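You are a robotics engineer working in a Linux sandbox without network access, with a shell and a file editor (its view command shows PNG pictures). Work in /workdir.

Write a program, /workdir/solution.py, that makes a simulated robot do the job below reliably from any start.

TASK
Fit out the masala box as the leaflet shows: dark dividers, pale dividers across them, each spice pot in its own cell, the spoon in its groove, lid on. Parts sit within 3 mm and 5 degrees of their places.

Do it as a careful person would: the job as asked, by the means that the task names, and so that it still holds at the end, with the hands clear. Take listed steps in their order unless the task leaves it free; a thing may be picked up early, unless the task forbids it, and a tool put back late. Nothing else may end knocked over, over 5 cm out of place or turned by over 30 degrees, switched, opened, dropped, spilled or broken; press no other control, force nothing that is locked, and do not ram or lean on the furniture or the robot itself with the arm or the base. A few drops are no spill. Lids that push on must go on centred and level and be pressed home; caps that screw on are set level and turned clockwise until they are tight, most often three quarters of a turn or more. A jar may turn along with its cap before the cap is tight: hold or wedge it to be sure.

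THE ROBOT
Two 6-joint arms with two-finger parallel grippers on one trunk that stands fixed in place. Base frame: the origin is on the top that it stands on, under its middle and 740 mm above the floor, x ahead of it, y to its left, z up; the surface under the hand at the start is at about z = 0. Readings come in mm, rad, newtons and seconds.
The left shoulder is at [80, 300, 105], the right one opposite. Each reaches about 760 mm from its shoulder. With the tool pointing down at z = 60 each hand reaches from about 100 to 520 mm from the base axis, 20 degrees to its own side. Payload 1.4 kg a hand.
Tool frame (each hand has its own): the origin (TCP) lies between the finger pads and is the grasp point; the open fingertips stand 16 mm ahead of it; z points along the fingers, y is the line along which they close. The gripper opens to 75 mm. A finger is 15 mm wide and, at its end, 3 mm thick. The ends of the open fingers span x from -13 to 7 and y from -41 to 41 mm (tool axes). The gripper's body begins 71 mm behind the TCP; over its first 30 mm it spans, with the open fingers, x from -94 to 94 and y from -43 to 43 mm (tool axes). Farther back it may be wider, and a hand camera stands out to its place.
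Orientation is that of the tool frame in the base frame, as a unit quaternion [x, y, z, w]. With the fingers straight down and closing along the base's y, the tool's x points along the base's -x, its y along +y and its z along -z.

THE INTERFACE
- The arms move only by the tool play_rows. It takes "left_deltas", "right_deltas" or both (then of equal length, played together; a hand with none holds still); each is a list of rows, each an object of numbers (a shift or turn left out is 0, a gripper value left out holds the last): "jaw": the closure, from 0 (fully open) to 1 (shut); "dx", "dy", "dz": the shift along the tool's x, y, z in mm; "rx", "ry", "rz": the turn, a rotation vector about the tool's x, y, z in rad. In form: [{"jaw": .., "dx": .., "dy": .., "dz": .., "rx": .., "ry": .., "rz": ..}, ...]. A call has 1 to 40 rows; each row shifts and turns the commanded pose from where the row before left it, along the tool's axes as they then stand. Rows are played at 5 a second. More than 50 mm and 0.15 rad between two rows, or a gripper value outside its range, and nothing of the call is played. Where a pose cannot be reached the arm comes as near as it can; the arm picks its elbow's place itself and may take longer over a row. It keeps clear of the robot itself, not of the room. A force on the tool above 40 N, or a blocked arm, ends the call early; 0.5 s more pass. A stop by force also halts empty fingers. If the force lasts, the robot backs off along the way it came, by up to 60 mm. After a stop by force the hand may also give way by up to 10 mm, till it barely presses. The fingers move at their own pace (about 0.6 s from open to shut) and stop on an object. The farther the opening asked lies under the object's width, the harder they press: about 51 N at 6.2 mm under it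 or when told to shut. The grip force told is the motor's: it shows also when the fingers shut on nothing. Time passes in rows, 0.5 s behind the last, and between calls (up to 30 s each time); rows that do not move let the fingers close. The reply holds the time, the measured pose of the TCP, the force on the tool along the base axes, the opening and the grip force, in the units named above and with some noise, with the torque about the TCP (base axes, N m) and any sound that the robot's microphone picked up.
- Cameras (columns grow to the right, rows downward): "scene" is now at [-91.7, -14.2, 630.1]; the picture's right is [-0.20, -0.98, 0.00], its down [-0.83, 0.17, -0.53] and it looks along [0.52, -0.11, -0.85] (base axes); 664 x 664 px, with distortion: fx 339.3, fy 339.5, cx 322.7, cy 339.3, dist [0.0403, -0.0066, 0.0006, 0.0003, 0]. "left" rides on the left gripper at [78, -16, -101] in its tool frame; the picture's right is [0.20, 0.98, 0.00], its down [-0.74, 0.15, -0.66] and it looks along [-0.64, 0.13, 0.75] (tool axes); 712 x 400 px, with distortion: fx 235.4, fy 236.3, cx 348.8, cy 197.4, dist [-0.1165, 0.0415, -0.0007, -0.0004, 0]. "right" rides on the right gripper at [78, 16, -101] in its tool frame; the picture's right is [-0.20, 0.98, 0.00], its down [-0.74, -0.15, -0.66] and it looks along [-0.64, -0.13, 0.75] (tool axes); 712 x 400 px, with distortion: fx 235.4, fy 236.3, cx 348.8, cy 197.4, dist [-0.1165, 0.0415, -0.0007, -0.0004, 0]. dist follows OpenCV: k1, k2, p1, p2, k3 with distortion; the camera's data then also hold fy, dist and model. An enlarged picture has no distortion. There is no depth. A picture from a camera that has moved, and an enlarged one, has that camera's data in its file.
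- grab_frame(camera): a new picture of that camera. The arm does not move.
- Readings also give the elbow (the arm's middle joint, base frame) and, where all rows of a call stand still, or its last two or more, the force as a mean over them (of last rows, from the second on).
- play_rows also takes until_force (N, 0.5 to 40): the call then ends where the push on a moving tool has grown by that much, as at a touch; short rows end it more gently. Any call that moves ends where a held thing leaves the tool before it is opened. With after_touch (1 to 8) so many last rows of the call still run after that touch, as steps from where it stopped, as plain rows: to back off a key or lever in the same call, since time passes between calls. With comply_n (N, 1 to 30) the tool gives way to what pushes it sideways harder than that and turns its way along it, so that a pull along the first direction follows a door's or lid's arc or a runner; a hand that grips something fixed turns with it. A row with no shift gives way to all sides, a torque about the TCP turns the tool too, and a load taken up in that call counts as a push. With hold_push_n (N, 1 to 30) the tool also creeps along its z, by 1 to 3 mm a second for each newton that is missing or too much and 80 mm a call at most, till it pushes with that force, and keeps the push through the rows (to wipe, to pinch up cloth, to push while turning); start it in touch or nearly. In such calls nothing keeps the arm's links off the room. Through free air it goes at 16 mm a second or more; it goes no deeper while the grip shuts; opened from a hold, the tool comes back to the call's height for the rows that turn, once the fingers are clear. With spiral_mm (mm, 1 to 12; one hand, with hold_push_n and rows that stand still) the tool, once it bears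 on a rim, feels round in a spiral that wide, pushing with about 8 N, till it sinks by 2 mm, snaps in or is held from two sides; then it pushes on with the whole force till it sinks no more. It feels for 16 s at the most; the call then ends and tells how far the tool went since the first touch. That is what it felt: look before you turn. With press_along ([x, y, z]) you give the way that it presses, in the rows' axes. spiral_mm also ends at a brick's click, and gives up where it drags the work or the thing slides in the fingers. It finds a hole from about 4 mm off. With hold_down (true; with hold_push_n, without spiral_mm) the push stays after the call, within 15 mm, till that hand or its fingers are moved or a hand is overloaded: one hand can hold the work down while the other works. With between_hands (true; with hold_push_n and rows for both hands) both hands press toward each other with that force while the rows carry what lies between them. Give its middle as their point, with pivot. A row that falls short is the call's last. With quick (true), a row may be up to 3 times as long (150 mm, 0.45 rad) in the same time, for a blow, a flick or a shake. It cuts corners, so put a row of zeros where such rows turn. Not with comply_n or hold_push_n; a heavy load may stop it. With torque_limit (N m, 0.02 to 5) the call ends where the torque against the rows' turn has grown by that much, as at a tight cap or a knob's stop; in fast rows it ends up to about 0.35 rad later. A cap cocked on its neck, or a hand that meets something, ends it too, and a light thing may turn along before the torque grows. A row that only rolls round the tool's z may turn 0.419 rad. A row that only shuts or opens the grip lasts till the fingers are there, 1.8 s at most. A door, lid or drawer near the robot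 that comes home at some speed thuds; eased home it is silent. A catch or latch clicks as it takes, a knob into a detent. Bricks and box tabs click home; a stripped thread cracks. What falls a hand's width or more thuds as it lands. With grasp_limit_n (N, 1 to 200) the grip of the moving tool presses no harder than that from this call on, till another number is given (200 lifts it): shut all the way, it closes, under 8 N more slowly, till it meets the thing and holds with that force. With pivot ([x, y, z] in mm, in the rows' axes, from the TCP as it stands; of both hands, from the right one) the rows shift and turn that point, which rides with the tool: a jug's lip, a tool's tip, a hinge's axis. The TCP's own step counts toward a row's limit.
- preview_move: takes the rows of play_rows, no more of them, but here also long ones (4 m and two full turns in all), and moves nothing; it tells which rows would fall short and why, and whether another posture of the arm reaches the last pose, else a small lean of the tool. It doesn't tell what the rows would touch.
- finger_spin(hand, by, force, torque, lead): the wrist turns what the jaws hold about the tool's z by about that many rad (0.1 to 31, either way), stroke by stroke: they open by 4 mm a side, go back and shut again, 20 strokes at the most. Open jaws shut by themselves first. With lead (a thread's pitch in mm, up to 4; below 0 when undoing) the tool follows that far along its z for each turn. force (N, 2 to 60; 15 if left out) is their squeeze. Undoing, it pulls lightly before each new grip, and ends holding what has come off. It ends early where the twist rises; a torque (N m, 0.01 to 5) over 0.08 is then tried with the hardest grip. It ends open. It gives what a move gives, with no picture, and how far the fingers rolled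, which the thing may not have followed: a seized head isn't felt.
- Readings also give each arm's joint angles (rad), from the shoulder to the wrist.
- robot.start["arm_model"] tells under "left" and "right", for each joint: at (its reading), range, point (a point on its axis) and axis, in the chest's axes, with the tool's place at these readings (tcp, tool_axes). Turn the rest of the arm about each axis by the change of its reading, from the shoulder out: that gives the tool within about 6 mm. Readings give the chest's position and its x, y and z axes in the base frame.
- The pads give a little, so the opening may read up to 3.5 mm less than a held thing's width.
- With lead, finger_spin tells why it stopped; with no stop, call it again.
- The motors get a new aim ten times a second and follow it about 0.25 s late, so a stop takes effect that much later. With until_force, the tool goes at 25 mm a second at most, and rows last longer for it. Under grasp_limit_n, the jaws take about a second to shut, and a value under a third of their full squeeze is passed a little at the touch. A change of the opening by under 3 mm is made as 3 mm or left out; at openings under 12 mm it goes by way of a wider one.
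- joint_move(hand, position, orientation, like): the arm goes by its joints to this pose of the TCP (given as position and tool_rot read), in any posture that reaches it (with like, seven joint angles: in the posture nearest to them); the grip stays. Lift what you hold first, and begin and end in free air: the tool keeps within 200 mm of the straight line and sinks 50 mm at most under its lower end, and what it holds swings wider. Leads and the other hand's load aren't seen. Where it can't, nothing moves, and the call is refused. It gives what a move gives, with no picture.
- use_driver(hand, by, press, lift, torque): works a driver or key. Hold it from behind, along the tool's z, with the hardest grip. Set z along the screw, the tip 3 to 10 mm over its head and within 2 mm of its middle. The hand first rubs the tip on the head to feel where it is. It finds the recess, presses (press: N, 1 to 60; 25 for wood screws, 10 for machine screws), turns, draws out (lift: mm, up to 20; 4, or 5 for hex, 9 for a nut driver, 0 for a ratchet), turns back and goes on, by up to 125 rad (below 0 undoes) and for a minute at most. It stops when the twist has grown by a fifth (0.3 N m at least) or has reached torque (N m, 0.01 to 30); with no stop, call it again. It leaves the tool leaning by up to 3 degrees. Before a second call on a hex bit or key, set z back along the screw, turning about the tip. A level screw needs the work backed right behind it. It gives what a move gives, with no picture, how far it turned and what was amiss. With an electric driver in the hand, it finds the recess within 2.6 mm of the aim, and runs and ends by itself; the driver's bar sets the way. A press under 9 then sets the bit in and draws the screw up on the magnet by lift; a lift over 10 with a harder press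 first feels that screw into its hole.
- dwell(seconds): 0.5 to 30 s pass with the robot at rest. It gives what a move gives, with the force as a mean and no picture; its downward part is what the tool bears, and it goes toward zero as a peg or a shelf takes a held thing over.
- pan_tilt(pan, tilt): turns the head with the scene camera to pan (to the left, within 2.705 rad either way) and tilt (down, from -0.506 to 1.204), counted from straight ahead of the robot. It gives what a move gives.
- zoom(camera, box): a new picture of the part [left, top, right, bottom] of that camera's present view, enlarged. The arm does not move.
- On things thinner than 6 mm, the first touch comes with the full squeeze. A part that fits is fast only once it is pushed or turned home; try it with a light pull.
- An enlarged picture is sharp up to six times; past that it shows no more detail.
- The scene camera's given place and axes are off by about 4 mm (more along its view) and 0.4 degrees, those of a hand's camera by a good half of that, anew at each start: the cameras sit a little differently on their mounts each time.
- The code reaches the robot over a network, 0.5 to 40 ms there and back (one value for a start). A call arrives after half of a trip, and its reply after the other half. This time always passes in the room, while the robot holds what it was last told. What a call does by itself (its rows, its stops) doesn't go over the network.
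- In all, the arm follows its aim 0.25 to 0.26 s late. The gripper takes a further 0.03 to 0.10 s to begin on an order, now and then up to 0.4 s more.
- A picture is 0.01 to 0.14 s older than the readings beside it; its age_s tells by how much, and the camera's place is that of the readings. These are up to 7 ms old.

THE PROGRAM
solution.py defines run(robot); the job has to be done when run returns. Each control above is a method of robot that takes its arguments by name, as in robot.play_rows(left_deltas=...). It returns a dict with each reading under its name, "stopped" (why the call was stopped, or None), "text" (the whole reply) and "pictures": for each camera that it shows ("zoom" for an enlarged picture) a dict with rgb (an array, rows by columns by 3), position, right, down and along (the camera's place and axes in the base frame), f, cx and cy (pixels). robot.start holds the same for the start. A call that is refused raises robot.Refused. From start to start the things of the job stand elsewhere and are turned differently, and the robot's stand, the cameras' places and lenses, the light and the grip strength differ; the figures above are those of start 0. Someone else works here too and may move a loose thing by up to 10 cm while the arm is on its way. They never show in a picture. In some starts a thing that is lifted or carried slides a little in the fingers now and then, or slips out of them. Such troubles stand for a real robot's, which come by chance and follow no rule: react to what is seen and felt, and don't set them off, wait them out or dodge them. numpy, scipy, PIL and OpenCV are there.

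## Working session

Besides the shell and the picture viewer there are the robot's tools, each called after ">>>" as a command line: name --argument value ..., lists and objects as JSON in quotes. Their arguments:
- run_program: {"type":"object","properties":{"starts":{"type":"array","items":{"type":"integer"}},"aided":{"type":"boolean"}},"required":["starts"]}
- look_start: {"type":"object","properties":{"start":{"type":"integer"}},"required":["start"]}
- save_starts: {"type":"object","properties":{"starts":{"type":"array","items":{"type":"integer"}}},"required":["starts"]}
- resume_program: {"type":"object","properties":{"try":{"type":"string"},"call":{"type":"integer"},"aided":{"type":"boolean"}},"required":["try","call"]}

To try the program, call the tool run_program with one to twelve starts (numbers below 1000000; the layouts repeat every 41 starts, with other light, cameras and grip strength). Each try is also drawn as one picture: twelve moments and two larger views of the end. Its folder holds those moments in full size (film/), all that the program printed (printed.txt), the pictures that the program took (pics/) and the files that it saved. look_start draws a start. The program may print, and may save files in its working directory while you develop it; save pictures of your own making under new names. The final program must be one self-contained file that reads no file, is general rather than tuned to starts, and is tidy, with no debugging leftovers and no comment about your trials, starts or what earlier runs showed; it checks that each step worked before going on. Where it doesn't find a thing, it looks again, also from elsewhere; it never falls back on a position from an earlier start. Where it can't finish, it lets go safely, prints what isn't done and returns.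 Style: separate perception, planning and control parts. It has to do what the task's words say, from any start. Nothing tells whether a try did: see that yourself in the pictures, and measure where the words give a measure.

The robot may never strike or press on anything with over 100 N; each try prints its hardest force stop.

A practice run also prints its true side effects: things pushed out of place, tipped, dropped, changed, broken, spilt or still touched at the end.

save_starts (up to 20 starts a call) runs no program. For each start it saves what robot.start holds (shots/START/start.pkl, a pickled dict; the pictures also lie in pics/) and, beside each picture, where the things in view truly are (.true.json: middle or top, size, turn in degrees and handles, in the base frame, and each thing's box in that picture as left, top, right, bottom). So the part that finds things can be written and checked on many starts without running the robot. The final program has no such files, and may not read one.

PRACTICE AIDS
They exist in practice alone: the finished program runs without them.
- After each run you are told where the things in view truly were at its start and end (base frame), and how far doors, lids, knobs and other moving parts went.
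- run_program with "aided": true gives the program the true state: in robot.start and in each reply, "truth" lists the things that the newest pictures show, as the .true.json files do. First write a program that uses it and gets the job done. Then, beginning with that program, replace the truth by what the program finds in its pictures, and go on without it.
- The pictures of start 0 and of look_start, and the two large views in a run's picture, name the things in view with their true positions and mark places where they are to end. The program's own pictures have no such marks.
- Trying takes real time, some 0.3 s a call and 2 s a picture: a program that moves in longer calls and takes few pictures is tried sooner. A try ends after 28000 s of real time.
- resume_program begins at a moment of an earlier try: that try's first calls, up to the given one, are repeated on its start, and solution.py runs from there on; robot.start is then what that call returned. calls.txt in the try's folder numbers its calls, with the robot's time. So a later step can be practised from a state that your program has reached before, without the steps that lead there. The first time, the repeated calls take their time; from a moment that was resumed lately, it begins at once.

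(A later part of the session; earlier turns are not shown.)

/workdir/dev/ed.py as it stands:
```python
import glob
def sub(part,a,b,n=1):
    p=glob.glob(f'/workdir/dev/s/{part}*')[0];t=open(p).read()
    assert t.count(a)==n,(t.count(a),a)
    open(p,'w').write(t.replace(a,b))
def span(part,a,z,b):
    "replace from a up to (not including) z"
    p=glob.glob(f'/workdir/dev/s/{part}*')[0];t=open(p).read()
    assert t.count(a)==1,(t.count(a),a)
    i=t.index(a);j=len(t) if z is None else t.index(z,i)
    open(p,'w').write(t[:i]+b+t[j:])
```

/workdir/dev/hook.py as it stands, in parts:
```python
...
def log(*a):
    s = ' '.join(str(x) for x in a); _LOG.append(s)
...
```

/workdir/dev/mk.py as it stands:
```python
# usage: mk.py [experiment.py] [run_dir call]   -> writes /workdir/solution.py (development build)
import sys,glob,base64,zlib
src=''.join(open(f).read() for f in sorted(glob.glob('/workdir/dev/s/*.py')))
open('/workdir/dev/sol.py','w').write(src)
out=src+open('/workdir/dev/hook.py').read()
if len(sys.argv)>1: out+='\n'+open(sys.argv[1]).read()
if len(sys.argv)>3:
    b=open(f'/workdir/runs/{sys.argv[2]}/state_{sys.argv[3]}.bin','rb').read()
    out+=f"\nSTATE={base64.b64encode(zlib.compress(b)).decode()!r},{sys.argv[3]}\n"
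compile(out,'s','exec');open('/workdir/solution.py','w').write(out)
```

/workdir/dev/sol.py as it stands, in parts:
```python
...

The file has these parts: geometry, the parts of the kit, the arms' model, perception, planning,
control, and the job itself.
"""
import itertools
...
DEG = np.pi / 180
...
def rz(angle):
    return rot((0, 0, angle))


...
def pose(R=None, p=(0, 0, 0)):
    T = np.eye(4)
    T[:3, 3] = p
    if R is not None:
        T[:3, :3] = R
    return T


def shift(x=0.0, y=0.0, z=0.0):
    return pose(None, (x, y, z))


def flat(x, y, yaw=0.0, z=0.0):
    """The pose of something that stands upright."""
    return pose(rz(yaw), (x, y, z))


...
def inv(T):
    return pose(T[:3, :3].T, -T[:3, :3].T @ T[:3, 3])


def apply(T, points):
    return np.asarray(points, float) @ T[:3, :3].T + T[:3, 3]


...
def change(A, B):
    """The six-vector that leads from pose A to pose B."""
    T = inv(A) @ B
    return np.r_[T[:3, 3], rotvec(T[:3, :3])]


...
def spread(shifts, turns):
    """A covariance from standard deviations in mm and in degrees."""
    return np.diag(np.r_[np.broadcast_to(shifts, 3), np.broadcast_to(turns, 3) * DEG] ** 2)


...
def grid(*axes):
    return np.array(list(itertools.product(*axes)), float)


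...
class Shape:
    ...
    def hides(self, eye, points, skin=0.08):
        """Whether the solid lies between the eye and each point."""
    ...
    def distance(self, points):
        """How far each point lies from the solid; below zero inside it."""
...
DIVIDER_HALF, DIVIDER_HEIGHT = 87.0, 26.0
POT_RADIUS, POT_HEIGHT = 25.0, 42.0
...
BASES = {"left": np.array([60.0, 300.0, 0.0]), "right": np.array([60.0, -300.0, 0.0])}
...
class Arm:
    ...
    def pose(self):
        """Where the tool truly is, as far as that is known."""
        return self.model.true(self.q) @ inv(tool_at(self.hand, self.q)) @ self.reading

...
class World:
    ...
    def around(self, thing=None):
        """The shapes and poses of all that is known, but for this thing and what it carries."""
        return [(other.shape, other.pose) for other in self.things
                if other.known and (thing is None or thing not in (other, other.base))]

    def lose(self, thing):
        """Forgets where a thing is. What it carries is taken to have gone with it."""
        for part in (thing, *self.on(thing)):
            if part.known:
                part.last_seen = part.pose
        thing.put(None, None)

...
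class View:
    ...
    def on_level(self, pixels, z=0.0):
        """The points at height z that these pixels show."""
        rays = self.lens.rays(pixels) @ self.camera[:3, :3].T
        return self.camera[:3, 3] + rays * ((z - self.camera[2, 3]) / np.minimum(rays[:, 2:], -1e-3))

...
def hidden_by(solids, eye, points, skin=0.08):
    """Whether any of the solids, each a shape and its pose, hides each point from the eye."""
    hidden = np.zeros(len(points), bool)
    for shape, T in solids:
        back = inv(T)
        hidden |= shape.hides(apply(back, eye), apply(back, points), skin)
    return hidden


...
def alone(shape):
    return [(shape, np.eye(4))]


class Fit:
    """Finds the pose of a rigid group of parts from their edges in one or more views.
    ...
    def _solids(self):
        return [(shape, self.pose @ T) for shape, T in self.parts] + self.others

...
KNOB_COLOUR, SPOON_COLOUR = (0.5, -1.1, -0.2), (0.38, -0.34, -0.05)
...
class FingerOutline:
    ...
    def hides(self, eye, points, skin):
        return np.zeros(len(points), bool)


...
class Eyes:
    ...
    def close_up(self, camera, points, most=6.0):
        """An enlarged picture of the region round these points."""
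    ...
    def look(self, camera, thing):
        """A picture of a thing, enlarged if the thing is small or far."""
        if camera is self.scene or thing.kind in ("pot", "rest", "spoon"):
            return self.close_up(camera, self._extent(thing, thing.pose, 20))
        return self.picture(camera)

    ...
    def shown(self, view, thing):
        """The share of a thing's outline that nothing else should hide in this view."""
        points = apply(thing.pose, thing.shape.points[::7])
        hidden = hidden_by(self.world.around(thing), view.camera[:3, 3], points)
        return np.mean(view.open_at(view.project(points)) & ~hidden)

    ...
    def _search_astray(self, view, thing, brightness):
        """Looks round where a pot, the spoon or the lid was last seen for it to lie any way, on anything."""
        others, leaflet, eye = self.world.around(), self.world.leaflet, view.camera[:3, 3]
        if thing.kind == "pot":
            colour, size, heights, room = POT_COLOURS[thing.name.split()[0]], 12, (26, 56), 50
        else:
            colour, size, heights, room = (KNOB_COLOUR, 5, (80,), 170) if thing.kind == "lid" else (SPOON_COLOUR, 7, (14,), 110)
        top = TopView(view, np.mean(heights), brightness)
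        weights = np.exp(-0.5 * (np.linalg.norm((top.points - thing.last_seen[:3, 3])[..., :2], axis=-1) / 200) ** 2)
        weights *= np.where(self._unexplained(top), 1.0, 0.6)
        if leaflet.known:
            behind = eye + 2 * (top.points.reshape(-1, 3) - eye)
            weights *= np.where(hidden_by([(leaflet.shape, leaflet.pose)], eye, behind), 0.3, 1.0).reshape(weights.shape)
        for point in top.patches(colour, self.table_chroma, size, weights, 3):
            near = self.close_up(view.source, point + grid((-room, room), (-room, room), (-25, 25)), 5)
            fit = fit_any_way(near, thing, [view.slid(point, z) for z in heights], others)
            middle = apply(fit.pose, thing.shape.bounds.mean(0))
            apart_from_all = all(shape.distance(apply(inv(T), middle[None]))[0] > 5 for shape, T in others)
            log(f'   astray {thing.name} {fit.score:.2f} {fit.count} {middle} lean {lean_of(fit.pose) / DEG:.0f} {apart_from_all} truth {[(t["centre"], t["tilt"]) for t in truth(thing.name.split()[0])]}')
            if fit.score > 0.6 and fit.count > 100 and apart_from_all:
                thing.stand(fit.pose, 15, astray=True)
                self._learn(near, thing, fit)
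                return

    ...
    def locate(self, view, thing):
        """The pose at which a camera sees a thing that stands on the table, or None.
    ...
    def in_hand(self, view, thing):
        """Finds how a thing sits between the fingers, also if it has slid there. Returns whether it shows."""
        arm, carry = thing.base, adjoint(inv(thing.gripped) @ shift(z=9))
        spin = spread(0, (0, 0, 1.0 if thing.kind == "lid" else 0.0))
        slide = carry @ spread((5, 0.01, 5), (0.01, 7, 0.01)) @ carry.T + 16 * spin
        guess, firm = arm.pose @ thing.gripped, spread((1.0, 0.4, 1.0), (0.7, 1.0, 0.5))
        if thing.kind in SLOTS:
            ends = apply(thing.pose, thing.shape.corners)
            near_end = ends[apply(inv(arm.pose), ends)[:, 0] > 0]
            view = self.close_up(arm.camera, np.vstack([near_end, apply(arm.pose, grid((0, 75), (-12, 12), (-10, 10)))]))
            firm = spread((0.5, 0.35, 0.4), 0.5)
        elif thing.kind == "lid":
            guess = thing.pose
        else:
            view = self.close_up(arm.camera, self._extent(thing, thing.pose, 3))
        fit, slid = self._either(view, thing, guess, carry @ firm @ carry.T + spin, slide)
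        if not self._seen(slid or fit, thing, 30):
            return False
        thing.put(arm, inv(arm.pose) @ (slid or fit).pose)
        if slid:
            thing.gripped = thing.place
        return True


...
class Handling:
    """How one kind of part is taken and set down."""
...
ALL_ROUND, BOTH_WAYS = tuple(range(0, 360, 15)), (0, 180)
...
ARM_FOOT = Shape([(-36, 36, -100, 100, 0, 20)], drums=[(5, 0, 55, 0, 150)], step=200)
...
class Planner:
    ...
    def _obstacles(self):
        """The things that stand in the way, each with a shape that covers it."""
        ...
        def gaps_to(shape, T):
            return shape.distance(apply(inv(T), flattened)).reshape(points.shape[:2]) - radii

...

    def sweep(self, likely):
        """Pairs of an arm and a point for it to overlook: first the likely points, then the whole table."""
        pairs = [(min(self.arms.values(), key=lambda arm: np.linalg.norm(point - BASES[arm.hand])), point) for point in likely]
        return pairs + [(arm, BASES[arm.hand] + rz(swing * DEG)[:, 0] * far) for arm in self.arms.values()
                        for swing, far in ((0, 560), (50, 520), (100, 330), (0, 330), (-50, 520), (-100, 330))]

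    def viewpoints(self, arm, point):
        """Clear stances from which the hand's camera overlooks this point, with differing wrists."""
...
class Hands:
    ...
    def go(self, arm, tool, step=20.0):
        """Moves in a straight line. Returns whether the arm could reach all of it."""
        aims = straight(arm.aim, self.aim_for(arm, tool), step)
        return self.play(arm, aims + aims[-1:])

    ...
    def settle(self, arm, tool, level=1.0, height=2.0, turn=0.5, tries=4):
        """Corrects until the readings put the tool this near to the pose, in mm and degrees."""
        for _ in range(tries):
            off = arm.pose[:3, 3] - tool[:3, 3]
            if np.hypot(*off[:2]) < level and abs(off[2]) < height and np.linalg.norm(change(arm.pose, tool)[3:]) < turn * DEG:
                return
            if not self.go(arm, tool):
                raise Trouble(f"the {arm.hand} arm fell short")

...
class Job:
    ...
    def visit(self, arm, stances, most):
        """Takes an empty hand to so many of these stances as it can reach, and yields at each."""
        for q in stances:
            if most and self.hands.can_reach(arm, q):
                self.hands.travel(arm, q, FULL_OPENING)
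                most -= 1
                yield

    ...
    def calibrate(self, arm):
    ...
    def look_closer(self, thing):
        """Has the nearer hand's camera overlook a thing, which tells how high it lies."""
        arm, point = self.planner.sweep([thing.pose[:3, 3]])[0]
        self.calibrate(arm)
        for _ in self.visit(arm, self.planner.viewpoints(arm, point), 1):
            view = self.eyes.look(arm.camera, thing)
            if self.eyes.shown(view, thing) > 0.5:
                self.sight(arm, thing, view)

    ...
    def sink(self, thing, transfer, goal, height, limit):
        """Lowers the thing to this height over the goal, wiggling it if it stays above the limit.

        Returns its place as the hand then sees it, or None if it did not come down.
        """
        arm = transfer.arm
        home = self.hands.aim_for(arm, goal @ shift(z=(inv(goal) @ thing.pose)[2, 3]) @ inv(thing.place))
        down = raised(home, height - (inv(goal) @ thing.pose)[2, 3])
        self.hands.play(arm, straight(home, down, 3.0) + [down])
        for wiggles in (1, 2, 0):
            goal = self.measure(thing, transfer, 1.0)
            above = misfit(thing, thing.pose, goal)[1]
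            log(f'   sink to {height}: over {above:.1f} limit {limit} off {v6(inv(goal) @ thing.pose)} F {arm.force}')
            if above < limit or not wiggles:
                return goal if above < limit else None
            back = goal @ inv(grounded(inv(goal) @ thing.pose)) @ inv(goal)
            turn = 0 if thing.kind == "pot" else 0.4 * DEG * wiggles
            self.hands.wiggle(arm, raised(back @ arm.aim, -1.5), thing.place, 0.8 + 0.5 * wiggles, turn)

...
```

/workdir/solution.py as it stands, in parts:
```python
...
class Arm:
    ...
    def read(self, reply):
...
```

```bash
cd /workdir/dev; cat > final.py <<'E'
# builds dev/final_solution.py: the parts without the development lines; "install" copies it to /workdir/solution.py
import glob,re,ast,sys,collections
src=''.join(open(f).read() for f in sorted(glob.glob('/workdir/dev/s/*.py')))
lines=[l for l in src.split('\n') if not re.match(r'\s*(if better: )?(log|checkpoint)\(',l)]
out='\n'.join(lines).rstrip('\n')+'\n'
tree=ast.parse(out)
open('/workdir/dev/final_solution.py','w').write(out)
for i,l in enumerate(out.split('\n'),1):
    if len(l)>120: print('long',i,len(l))
    if l!=l.rstrip(): print('trailing',i)
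import builtins
defs=collections.Counter();uses=collections.Counter()
for n in ast.walk(tree):
    if isinstance(n,(ast.FunctionDef,ast.ClassDef)): defs[n.name]+=1
    elif isinstance(n,ast.Name): (uses if isinstance(n.ctx,ast.Load) else defs)[n.id]+=1
    elif isinstance(n,ast.Attribute): (uses if isinstance(n.ctx,ast.Load) else defs)[n.attr]+=1
    elif isinstance(n,ast.arg): defs[n.arg]+=1
    elif isinstance(n,ast.alias): defs[n.asname or n.name]+=1
    elif isinstance(n,ast.ExceptHandler) and n.name: defs[n.name]+=1
print('never used:',[k for k in defs if k not in uses and not k.startswith('__')])
print('undefined:',{n.id for n in ast.walk(tree) if isinstance(n,ast.Name) and n.id not in defs and not hasattr(builtins,n.id)})
for f in ast.walk(tree):
    if isinstance(f,ast.FunctionDef):
        st={n.id for n in ast.walk(f) if isinstance(n,ast.Name) and isinstance(n.ctx,ast.Store)}|{a.arg for a in f.args.args}
        ld={n.id for n in ast.walk(f) if isinstance(n,ast.Name) and isinstance(n.ctx,ast.Load)}
        if st-ld-{'_','self'}: print('unused in',f.name,st-ld-{'_','self'})
print(len(out.split('\n')),'lines')
if 'install' in sys.argv: open('/workdir/solution.py','w').write(out)
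E
python3 final.py; grep -n "#" final_solution.py | grep -v "# ====\|# ----" | cut -c1-170
```

```text
long 587 123
long 791 121
long 1263 122
long 1294 128
long 1300 121
long 1347 124
long 1367 121
long 1413 124
long 1549 127
long 1632 127
long 1651 123
long 1703 123
long 1749 127
long 1899 127
long 1907 123
long 1979 127
never used: ['run', '_', 'force']
undefined: set()
unused in outline {'eye'}
unused in hides {'eye', 'skin'}
2298 lines
27:# Geometry
209:# The parts of the kit and their places, from the leaflet
210:#
211:# Each part's frame lies under its middle. The box's x runs along the groove to the right and
212:# its y from the groove to the back.
267:# Where the dividers stand in their rack, and where they go in the box.
272:# The pots, row by row from the back and each row from the left.
281:# Estimation
331:# The arms: kinematics, bulk, and the model of what their readings leave out
497:# What is known about the table
601:# Perception: pictures, and fitting the parts' edges to them
613:        # A whole picture lies half a pixel off against the enlarged ones, which have no distortion.
739:        # Silhouettes against the table lead from a rough guess; all the edges finish.
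833:# Perception: finding the parts from afar, by their colours on a top-down map
836:# Red and blue against green, and brightness, all as logarithms. The pots' bands are counted from the table beside them.
1011:# Perception: the cameras at work
1073:    # The least score at which each kind of thing counts as seen where nothing was known of it.
1076:    # By how much a fit has to be better before a part counts as having left the pose that it should have.
1078:    # How much farther from the camera the round and tall parts show, against the box's edges, than they are.
1080:    # Turns of a thing that its pattern on the map leaves open.
1082:    # Ever wider searches round a known place: beside it, in height, in lean, and by how much ENOUGH is eased.
1319:        if thing.kind == "rack":  # its dividers lean this way or that
1354:        if wider and change(guess, wider.pose)[2] > -1:  # nothing lies lower than its place
1383:# Planning
1390:    width: float        # between the fingers
1391:    top: float          # the height of what the fingers hold
1392:    holds: tuple        # pairs, the best first: how far towards the camera it is held, and how far below that top
1393:    approach: float     # the opening on the way down to it
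1394:    release: float      # the opening that lets it go
1395:    hover: float        # how far over its place it clears everything
1396:    entry: float        # how far over its place it begins to go in
1397:    play: float         # how well it is lined up before that
1398:    seated: float       # how far over its place it may be let go
1399:    grips: tuple        # the hand's headings on it, in degrees
1400:    turns: tuple        # the turns that leave it looking the same
1401:    best_tilt: float = 0.0      # the hand's tilt, in degrees, from which the camera sees it best
1418:SHALLOW_HOLD = (0, 9)         # for a pot that has fallen in among other things
1420:SAG = 16.0                    # how much higher a load is carried, since the arm gives and the load may slide
1421:# How near to its place a part has to be: by the task, to be left alone for good, and to be left until the next review.
1424:FLATTEST_IN_BOX = 45 * DEG    # a flatter hand has its camera too low to see into the box
1769:# Control
1915:# The job
1919:    # Sideways offsets for one try after another at putting a thing in, in units of its play.
2169:        if lean_of(transfer.goal) > 5 * DEG:  # it has tipped over or rolled
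2292:    except Exception as trouble:  # whatever went wrong, the hands still have to let go safely
```

```bash
cd /workdir/dev; awk 'length>120 {print NR": "$0}' final_solution.py; grep -n "\.force" s/*.py hook.py | cut -c1-120
```

```text
587:         footprint = apply(place, grid(*(np.linspace(low + 6, high - 6, 7) for low, high in thing.shape.bounds.T[:2]), [3]))
791:         behind, ahead = (hidden_by(self._solids(), view.camera[:3, 3], view.on_level(pixels + s * gap * normals, 0.2), 0)
1263:         top.open &= ~hidden_by(self.world.around(), view.camera[:3, 3], top.points.reshape(-1, 3)).reshape(top.open.shape)
1294:             colour, size, heights, room = (KNOB_COLOUR, 5, (80,), 170) if thing.kind == "lid" else (SPOON_COLOUR, 7, (14,), 110)
1300:             weights *= np.where(hidden_by([(leaflet.shape, leaflet.pose)], eye, behind), 0.3, 1.0).reshape(weights.shape)
1347:             fit = Fit([view], alone(thing.shape), guess, spread((0.6, 0.6, 0.5), (1.5, 0.3, 0.3)), self.world.around(thing))
1367:             view = self.close_up(arm.camera, np.vstack([near_end, apply(arm.pose, grid((0, 75), (-12, 12), (-10, 10)))]))
1413:     "dark": Handling(4, DIVIDER_HEIGHT, ((12, 17), (40, 14), (64, 14)), 22, 15, 38, 28, 1.1, 4.0, BOTH_WAYS, BOTH_WAYS, 23),
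1549:             inner = np.minimum(inner, np.where(is_link & (other is arm), np.inf, gaps_to(ARM_FOOT, shift(*BASES[other.hand]))))
1632:         gaps = np.min([hull.distance(apply(inv(other.pose), spots)) for other, hull in self._obstacles() if other is not thing]
1651:         """Transfers of a thing in this grip to spots on the table; lie is the pose over the spot at which it is let go."""
1703:         count = int(max(np.abs(end - arm.q).max() / 0.1, (np.linalg.norm(there[:3, 3] - here[:3, 3]) + 2 * rise) / 25)) + 2
1749:         pairs = [(min(self.arms.values(), key=lambda arm: np.linalg.norm(point - BASES[arm.hand])), point) for point in likely]
1899:             if np.hypot(*off[:2]) < level and abs(off[2]) < height and np.linalg.norm(change(arm.pose, tool)[3:]) < turn * DEG:
1907:         path = [flat(radius * np.cos(a), radius * np.sin(a), turn * np.sin(0.6 * a)) for a in np.arange(1, 13) * np.pi / 3]
1979:             if self.eyes.shown(whole, thing) > 0.7 and self.eyes.locate(self.eyes.look(self.eyes.scene, thing), thing) is None:
s/30_arms.py:149:        self.force = np.array(reply[f"{self.hand}_ft_force"], float)
s/80_job.py:198:            log(f'   sink to {height}: over {above:.1f} limit {limit} off {v6(inv(goal) @ thing.pose)} F
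```

```bash
cd /workdir/dev; cat > e.py <<'E'
from ed import *
sub('30','''        self.force = np.array(reply[f"{self.hand}_ft_force"], float)
''','')
sub('80',' F {arm.force}','')
sub('35','''        footprint = apply(place, grid(*(np.linspace(low + 6, high - 6, 7) for low, high in thing.shape.bounds.T[:2]), [3]))
''','''        steps = [np.linspace(low + 6, high - 6, 7) for low, high in thing.shape.bounds.T[:2]]
        footprint = apply(place, grid(*steps, [3]))
''')
sub('40','''        behind, ahead = (hidden_by(self._solids(), view.camera[:3, 3], view.on_level(pixels + s * gap * normals, 0.2), 0)
                         for s in (-1, 1))
''','''        beside = (view.on_level(pixels + side * gap * normals, 0.2) for side in (-1, 1))
        behind, ahead = (hidden_by(self._solids(), view.camera[:3, 3], points, 0) for points in beside)
''')
sub('40','''    hidden = np.zeros(len(points), bool)
    for shape, T in solids:
        back = inv(T)
        hidden |= shape.hides(apply(back, eye), apply(back, points), skin)
''','''    hidden = np.zeros(points.shape[:-1], bool)
    for shape, T in solids:
        back = inv(T)
        hidden |= shape.hides(apply(back, eye), apply(back, points.reshape(-1, 3)), skin).reshape(hidden.shape)
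''')
sub('50','''view.camera[:3, 3], top.points.reshape(-1, 3)).reshape(top.open.shape)''','''view.camera[:3, 3], top.points)''')
sub('50','''        else:
            colour, size, heights, room = (KNOB_COLOUR, 5, (80,), 170) if thing.kind == "lid" else (SPOON_COLOUR, 7, (14,), 110)
''','''        elif thing.kind == "lid":
            colour, size, heights, room = KNOB_COLOUR, 5, (80,), 170
        else:
            colour, size, heights, room = SPOON_COLOUR, 7, (14,), 110
''')
sub('50','''            behind = eye + 2 * (top.points.reshape(-1, 3) - eye)
            weights *= np.where(hidden_by([(leaflet.shape, leaflet.pose)], eye, behind), 0.3, 1.0).reshape(weights.shape)
''','''            behind = eye + 2 * (top.points - eye)
            weights *= np.where(hidden_by([(leaflet.shape, leaflet.pose)], eye, behind), 0.3, 1.0)
''')
sub('50','''            fit = Fit([view], alone(thing.shape), guess, spread((0.6, 0.6, 0.5), (1.5, 0.3, 0.3)), self.world.around(thing))
''','''            play = spread((0.6, 0.6, 0.5), (1.5, 0.3, 0.3))
            fit = Fit([view], alone(thing.shape), guess, play, self.world.around(thing))
''')
sub('50','''            view = self.close_up(arm.camera, np.vstack([near_end, apply(arm.pose, grid((0, 75), (-12, 12), (-10, 10)))]))
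''','''            by_fingers = apply(arm.pose, grid((0, 75), (-12, 12), (-10, 10)))
            view = self.close_up(arm.camera, np.vstack([near_end, by_fingers]))
''')
sub('60','''    "dark": Handling(4, DIVIDER_HEIGHT, ((12, 17), (40, 14), (64, 14)), 22, 15, 38, 28, 1.1, 4.0, BOTH_WAYS, BOTH_WAYS, 23),
    "pale": Handling(4, DIVIDER_HEIGHT, ((12, 17), (62, 14)), 22, 15, 38, 28, 1.1, 4.0, BOTH_WAYS, BOTH_WAYS, 23),
    "pot": Handling(50, POT_HEIGHT, ((0, 14),), 75, 58, 50, 28, 1.6, 4.0, ALL_ROUND, ALL_ROUND),
    "spoon": Handling(9, 6, ((0, 6.5),), 32, 15, 36, 14, 1.6, 5.0, BOTH_WAYS, (0,)),
    "lid": Handling(20, 56, ((0, 17),), 50, 45, 46, 10, 1.2, 3.5, ALL_ROUND, BOTH_WAYS)}
''','''    "dark": Handling(width=4, top=DIVIDER_HEIGHT, holds=((12, 17), (40, 14), (64, 14)), approach=22, release=15,
                     hover=38, entry=28, play=1.1, seated=4.0, grips=BOTH_WAYS, turns=BOTH_WAYS, best_tilt=23),
    "pale": Handling(width=4, top=DIVIDER_HEIGHT, holds=((12, 17), (62, 14)), approach=22, release=15,
                     hover=38, entry=28, play=1.1, seated=4.0, grips=BOTH_WAYS, turns=BOTH_WAYS, best_tilt=23),
    "pot": Handling(width=50, top=POT_HEIGHT, holds=((0, 14),), approach=75, release=58,
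                    hover=50, entry=28, play=1.6, seated=4.0, grips=ALL_ROUND, turns=ALL_ROUND),
    "spoon": Handling(width=9, top=6, holds=((0, 6.5),), approach=32, release=15,
                      hover=36, entry=14, play=1.6, seated=5.0, grips=BOTH_WAYS, turns=(0,)),
    "lid": Handling(width=20, top=56, holds=((0, 17),), approach=50, release=45,
                    hover=46, entry=10, play=1.2, seated=3.5, grips=ALL_ROUND, turns=BOTH_WAYS)}
''')
sub('60','''            inner = np.minimum(inner, np.where(is_link & (other is arm), np.inf, gaps_to(ARM_FOOT, shift(*BASES[other.hand]))))
''','''            to_foot = gaps_to(ARM_FOOT, shift(*BASES[other.hand]))
            inner = np.minimum(inner, np.where(is_link & (other is arm), np.inf, to_foot))
''')
sub('60','''        gaps = np.min([hull.distance(apply(inv(other.pose), spots)) for other, hull in self._obstacles() if other is not thing]
''','''        gaps = np.min([hull.distance(apply(inv(other.pose), spots))
                       for other, hull in self._obstacles() if other is not thing]
''')
sub('60','''Transfers of a thing in this grip to spots on the table; lie is the pose over the spot at which it is let go.''','''Transfers of a thing in this grip to spots on the table; it is let go at lie, counted from the spot.''')
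sub('60','''        count = int(max(np.abs(end - arm.q).max() / 0.1, (np.linalg.norm(there[:3, 3] - here[:3, 3]) + 2 * rise) / 25)) + 2
''','''        length = np.linalg.norm(there[:3, 3] - here[:3, 3]) + 2 * rise
        count = int(max(np.abs(end - arm.q).max() / 0.1, length / 25)) + 2
''')
sub('60','''        pairs = [(min(self.arms.values(), key=lambda arm: np.linalg.norm(point - BASES[arm.hand])), point) for point in likely]
        return pairs + [(arm, BASES[arm.hand] + rz(swing * DEG)[:, 0] * far) for arm in self.arms.values()
                        for swing, far in ((0, 560), (50, 520), (100, 330), (0, 330), (-50, 520), (-100, 330))]
''','''        return [(self.nearer_arm(point), point) for point in likely] + [
            (arm, BASES[arm.hand] + rz(swing * DEG)[:, 0] * far) for arm in self.arms.values()
            for swing, far in ((0, 560), (50, 520), (100, 330), (0, 330), (-50, 520), (-100, 330))]
''')
sub('60','''    def sweep(self, likely):''','''    def nearer_arm(self, point):
        return min(self.arms.values(), key=lambda arm: np.linalg.norm(point - BASES[arm.hand]))

    def sweep(self, likely):''')
sub('80','''        arm, point = self.planner.sweep([thing.pose[:3, 3]])[0]
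        self.calibrate(arm)
        for _ in self.visit(arm, self.planner.viewpoints(arm, point), 1):''','''        arm = self.planner.nearer_arm(thing.pose[:3, 3])
        self.calibrate(arm)
        for _ in self.visit(arm, self.planner.viewpoints(arm, thing.pose[:3, 3]), 1):''')
sub('70','''            off = arm.pose[:3, 3] - tool[:3, 3]
            if np.hypot(*off[:2]) < level and abs(off[2]) < height and np.linalg.norm(change(arm.pose, tool)[3:]) < turn * DEG:
''','''            off, turned = arm.pose[:3, 3] - tool[:3, 3], np.linalg.norm(change(arm.pose, tool)[3:])
            if np.hypot(*off[:2]) < level and abs(off[2]) < height and turned < turn * DEG:
''')
sub('70','''        path = [flat(radius * np.cos(a), radius * np.sin(a), turn * np.sin(0.6 * a)) for a in np.arange(1, 13) * np.pi / 3]
''','''        angles = np.arange(1, 13) * np.pi / 3
        path = [flat(radius * np.cos(a), radius * np.sin(a), turn * np.sin(0.6 * a)) for a in angles]
''')
sub('80','''            if self.eyes.shown(whole, thing) > 0.7 and self.eyes.locate(self.eyes.look(self.eyes.scene, thing), thing) is None:
                log(f'   gone {thing.name}')
                self.world.lose(thing)
''','''            if self.eyes.shown(whole, thing) > 0.7:
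                if self.eyes.locate(self.eyes.look(self.eyes.scene, thing), thing) is None:
                    log(f'   gone {thing.name}')
                    self.world.lose(thing)
''')
sub('10','''The file has these parts: geometry, the parts of the kit, the arms' model, perception, planning,
control, and the job itself.
''','''The arms' readings are off by more than the parts' play, so each part is guided into its place by
the hand's camera, which sees both the part and the box. The file's sections are geometry, the kit,
estimation, the arms' model, what is known about the table, perception, planning, control, and the
job itself.
''')
E
python3 e.py; python3 final.py; python3 mk.py; cp -r s s_030
```

```text
never used: ['run', '_']
undefined: set()
unused in outline {'eye'}
unused in hides {'eye', 'skin'}
2317 lines
```

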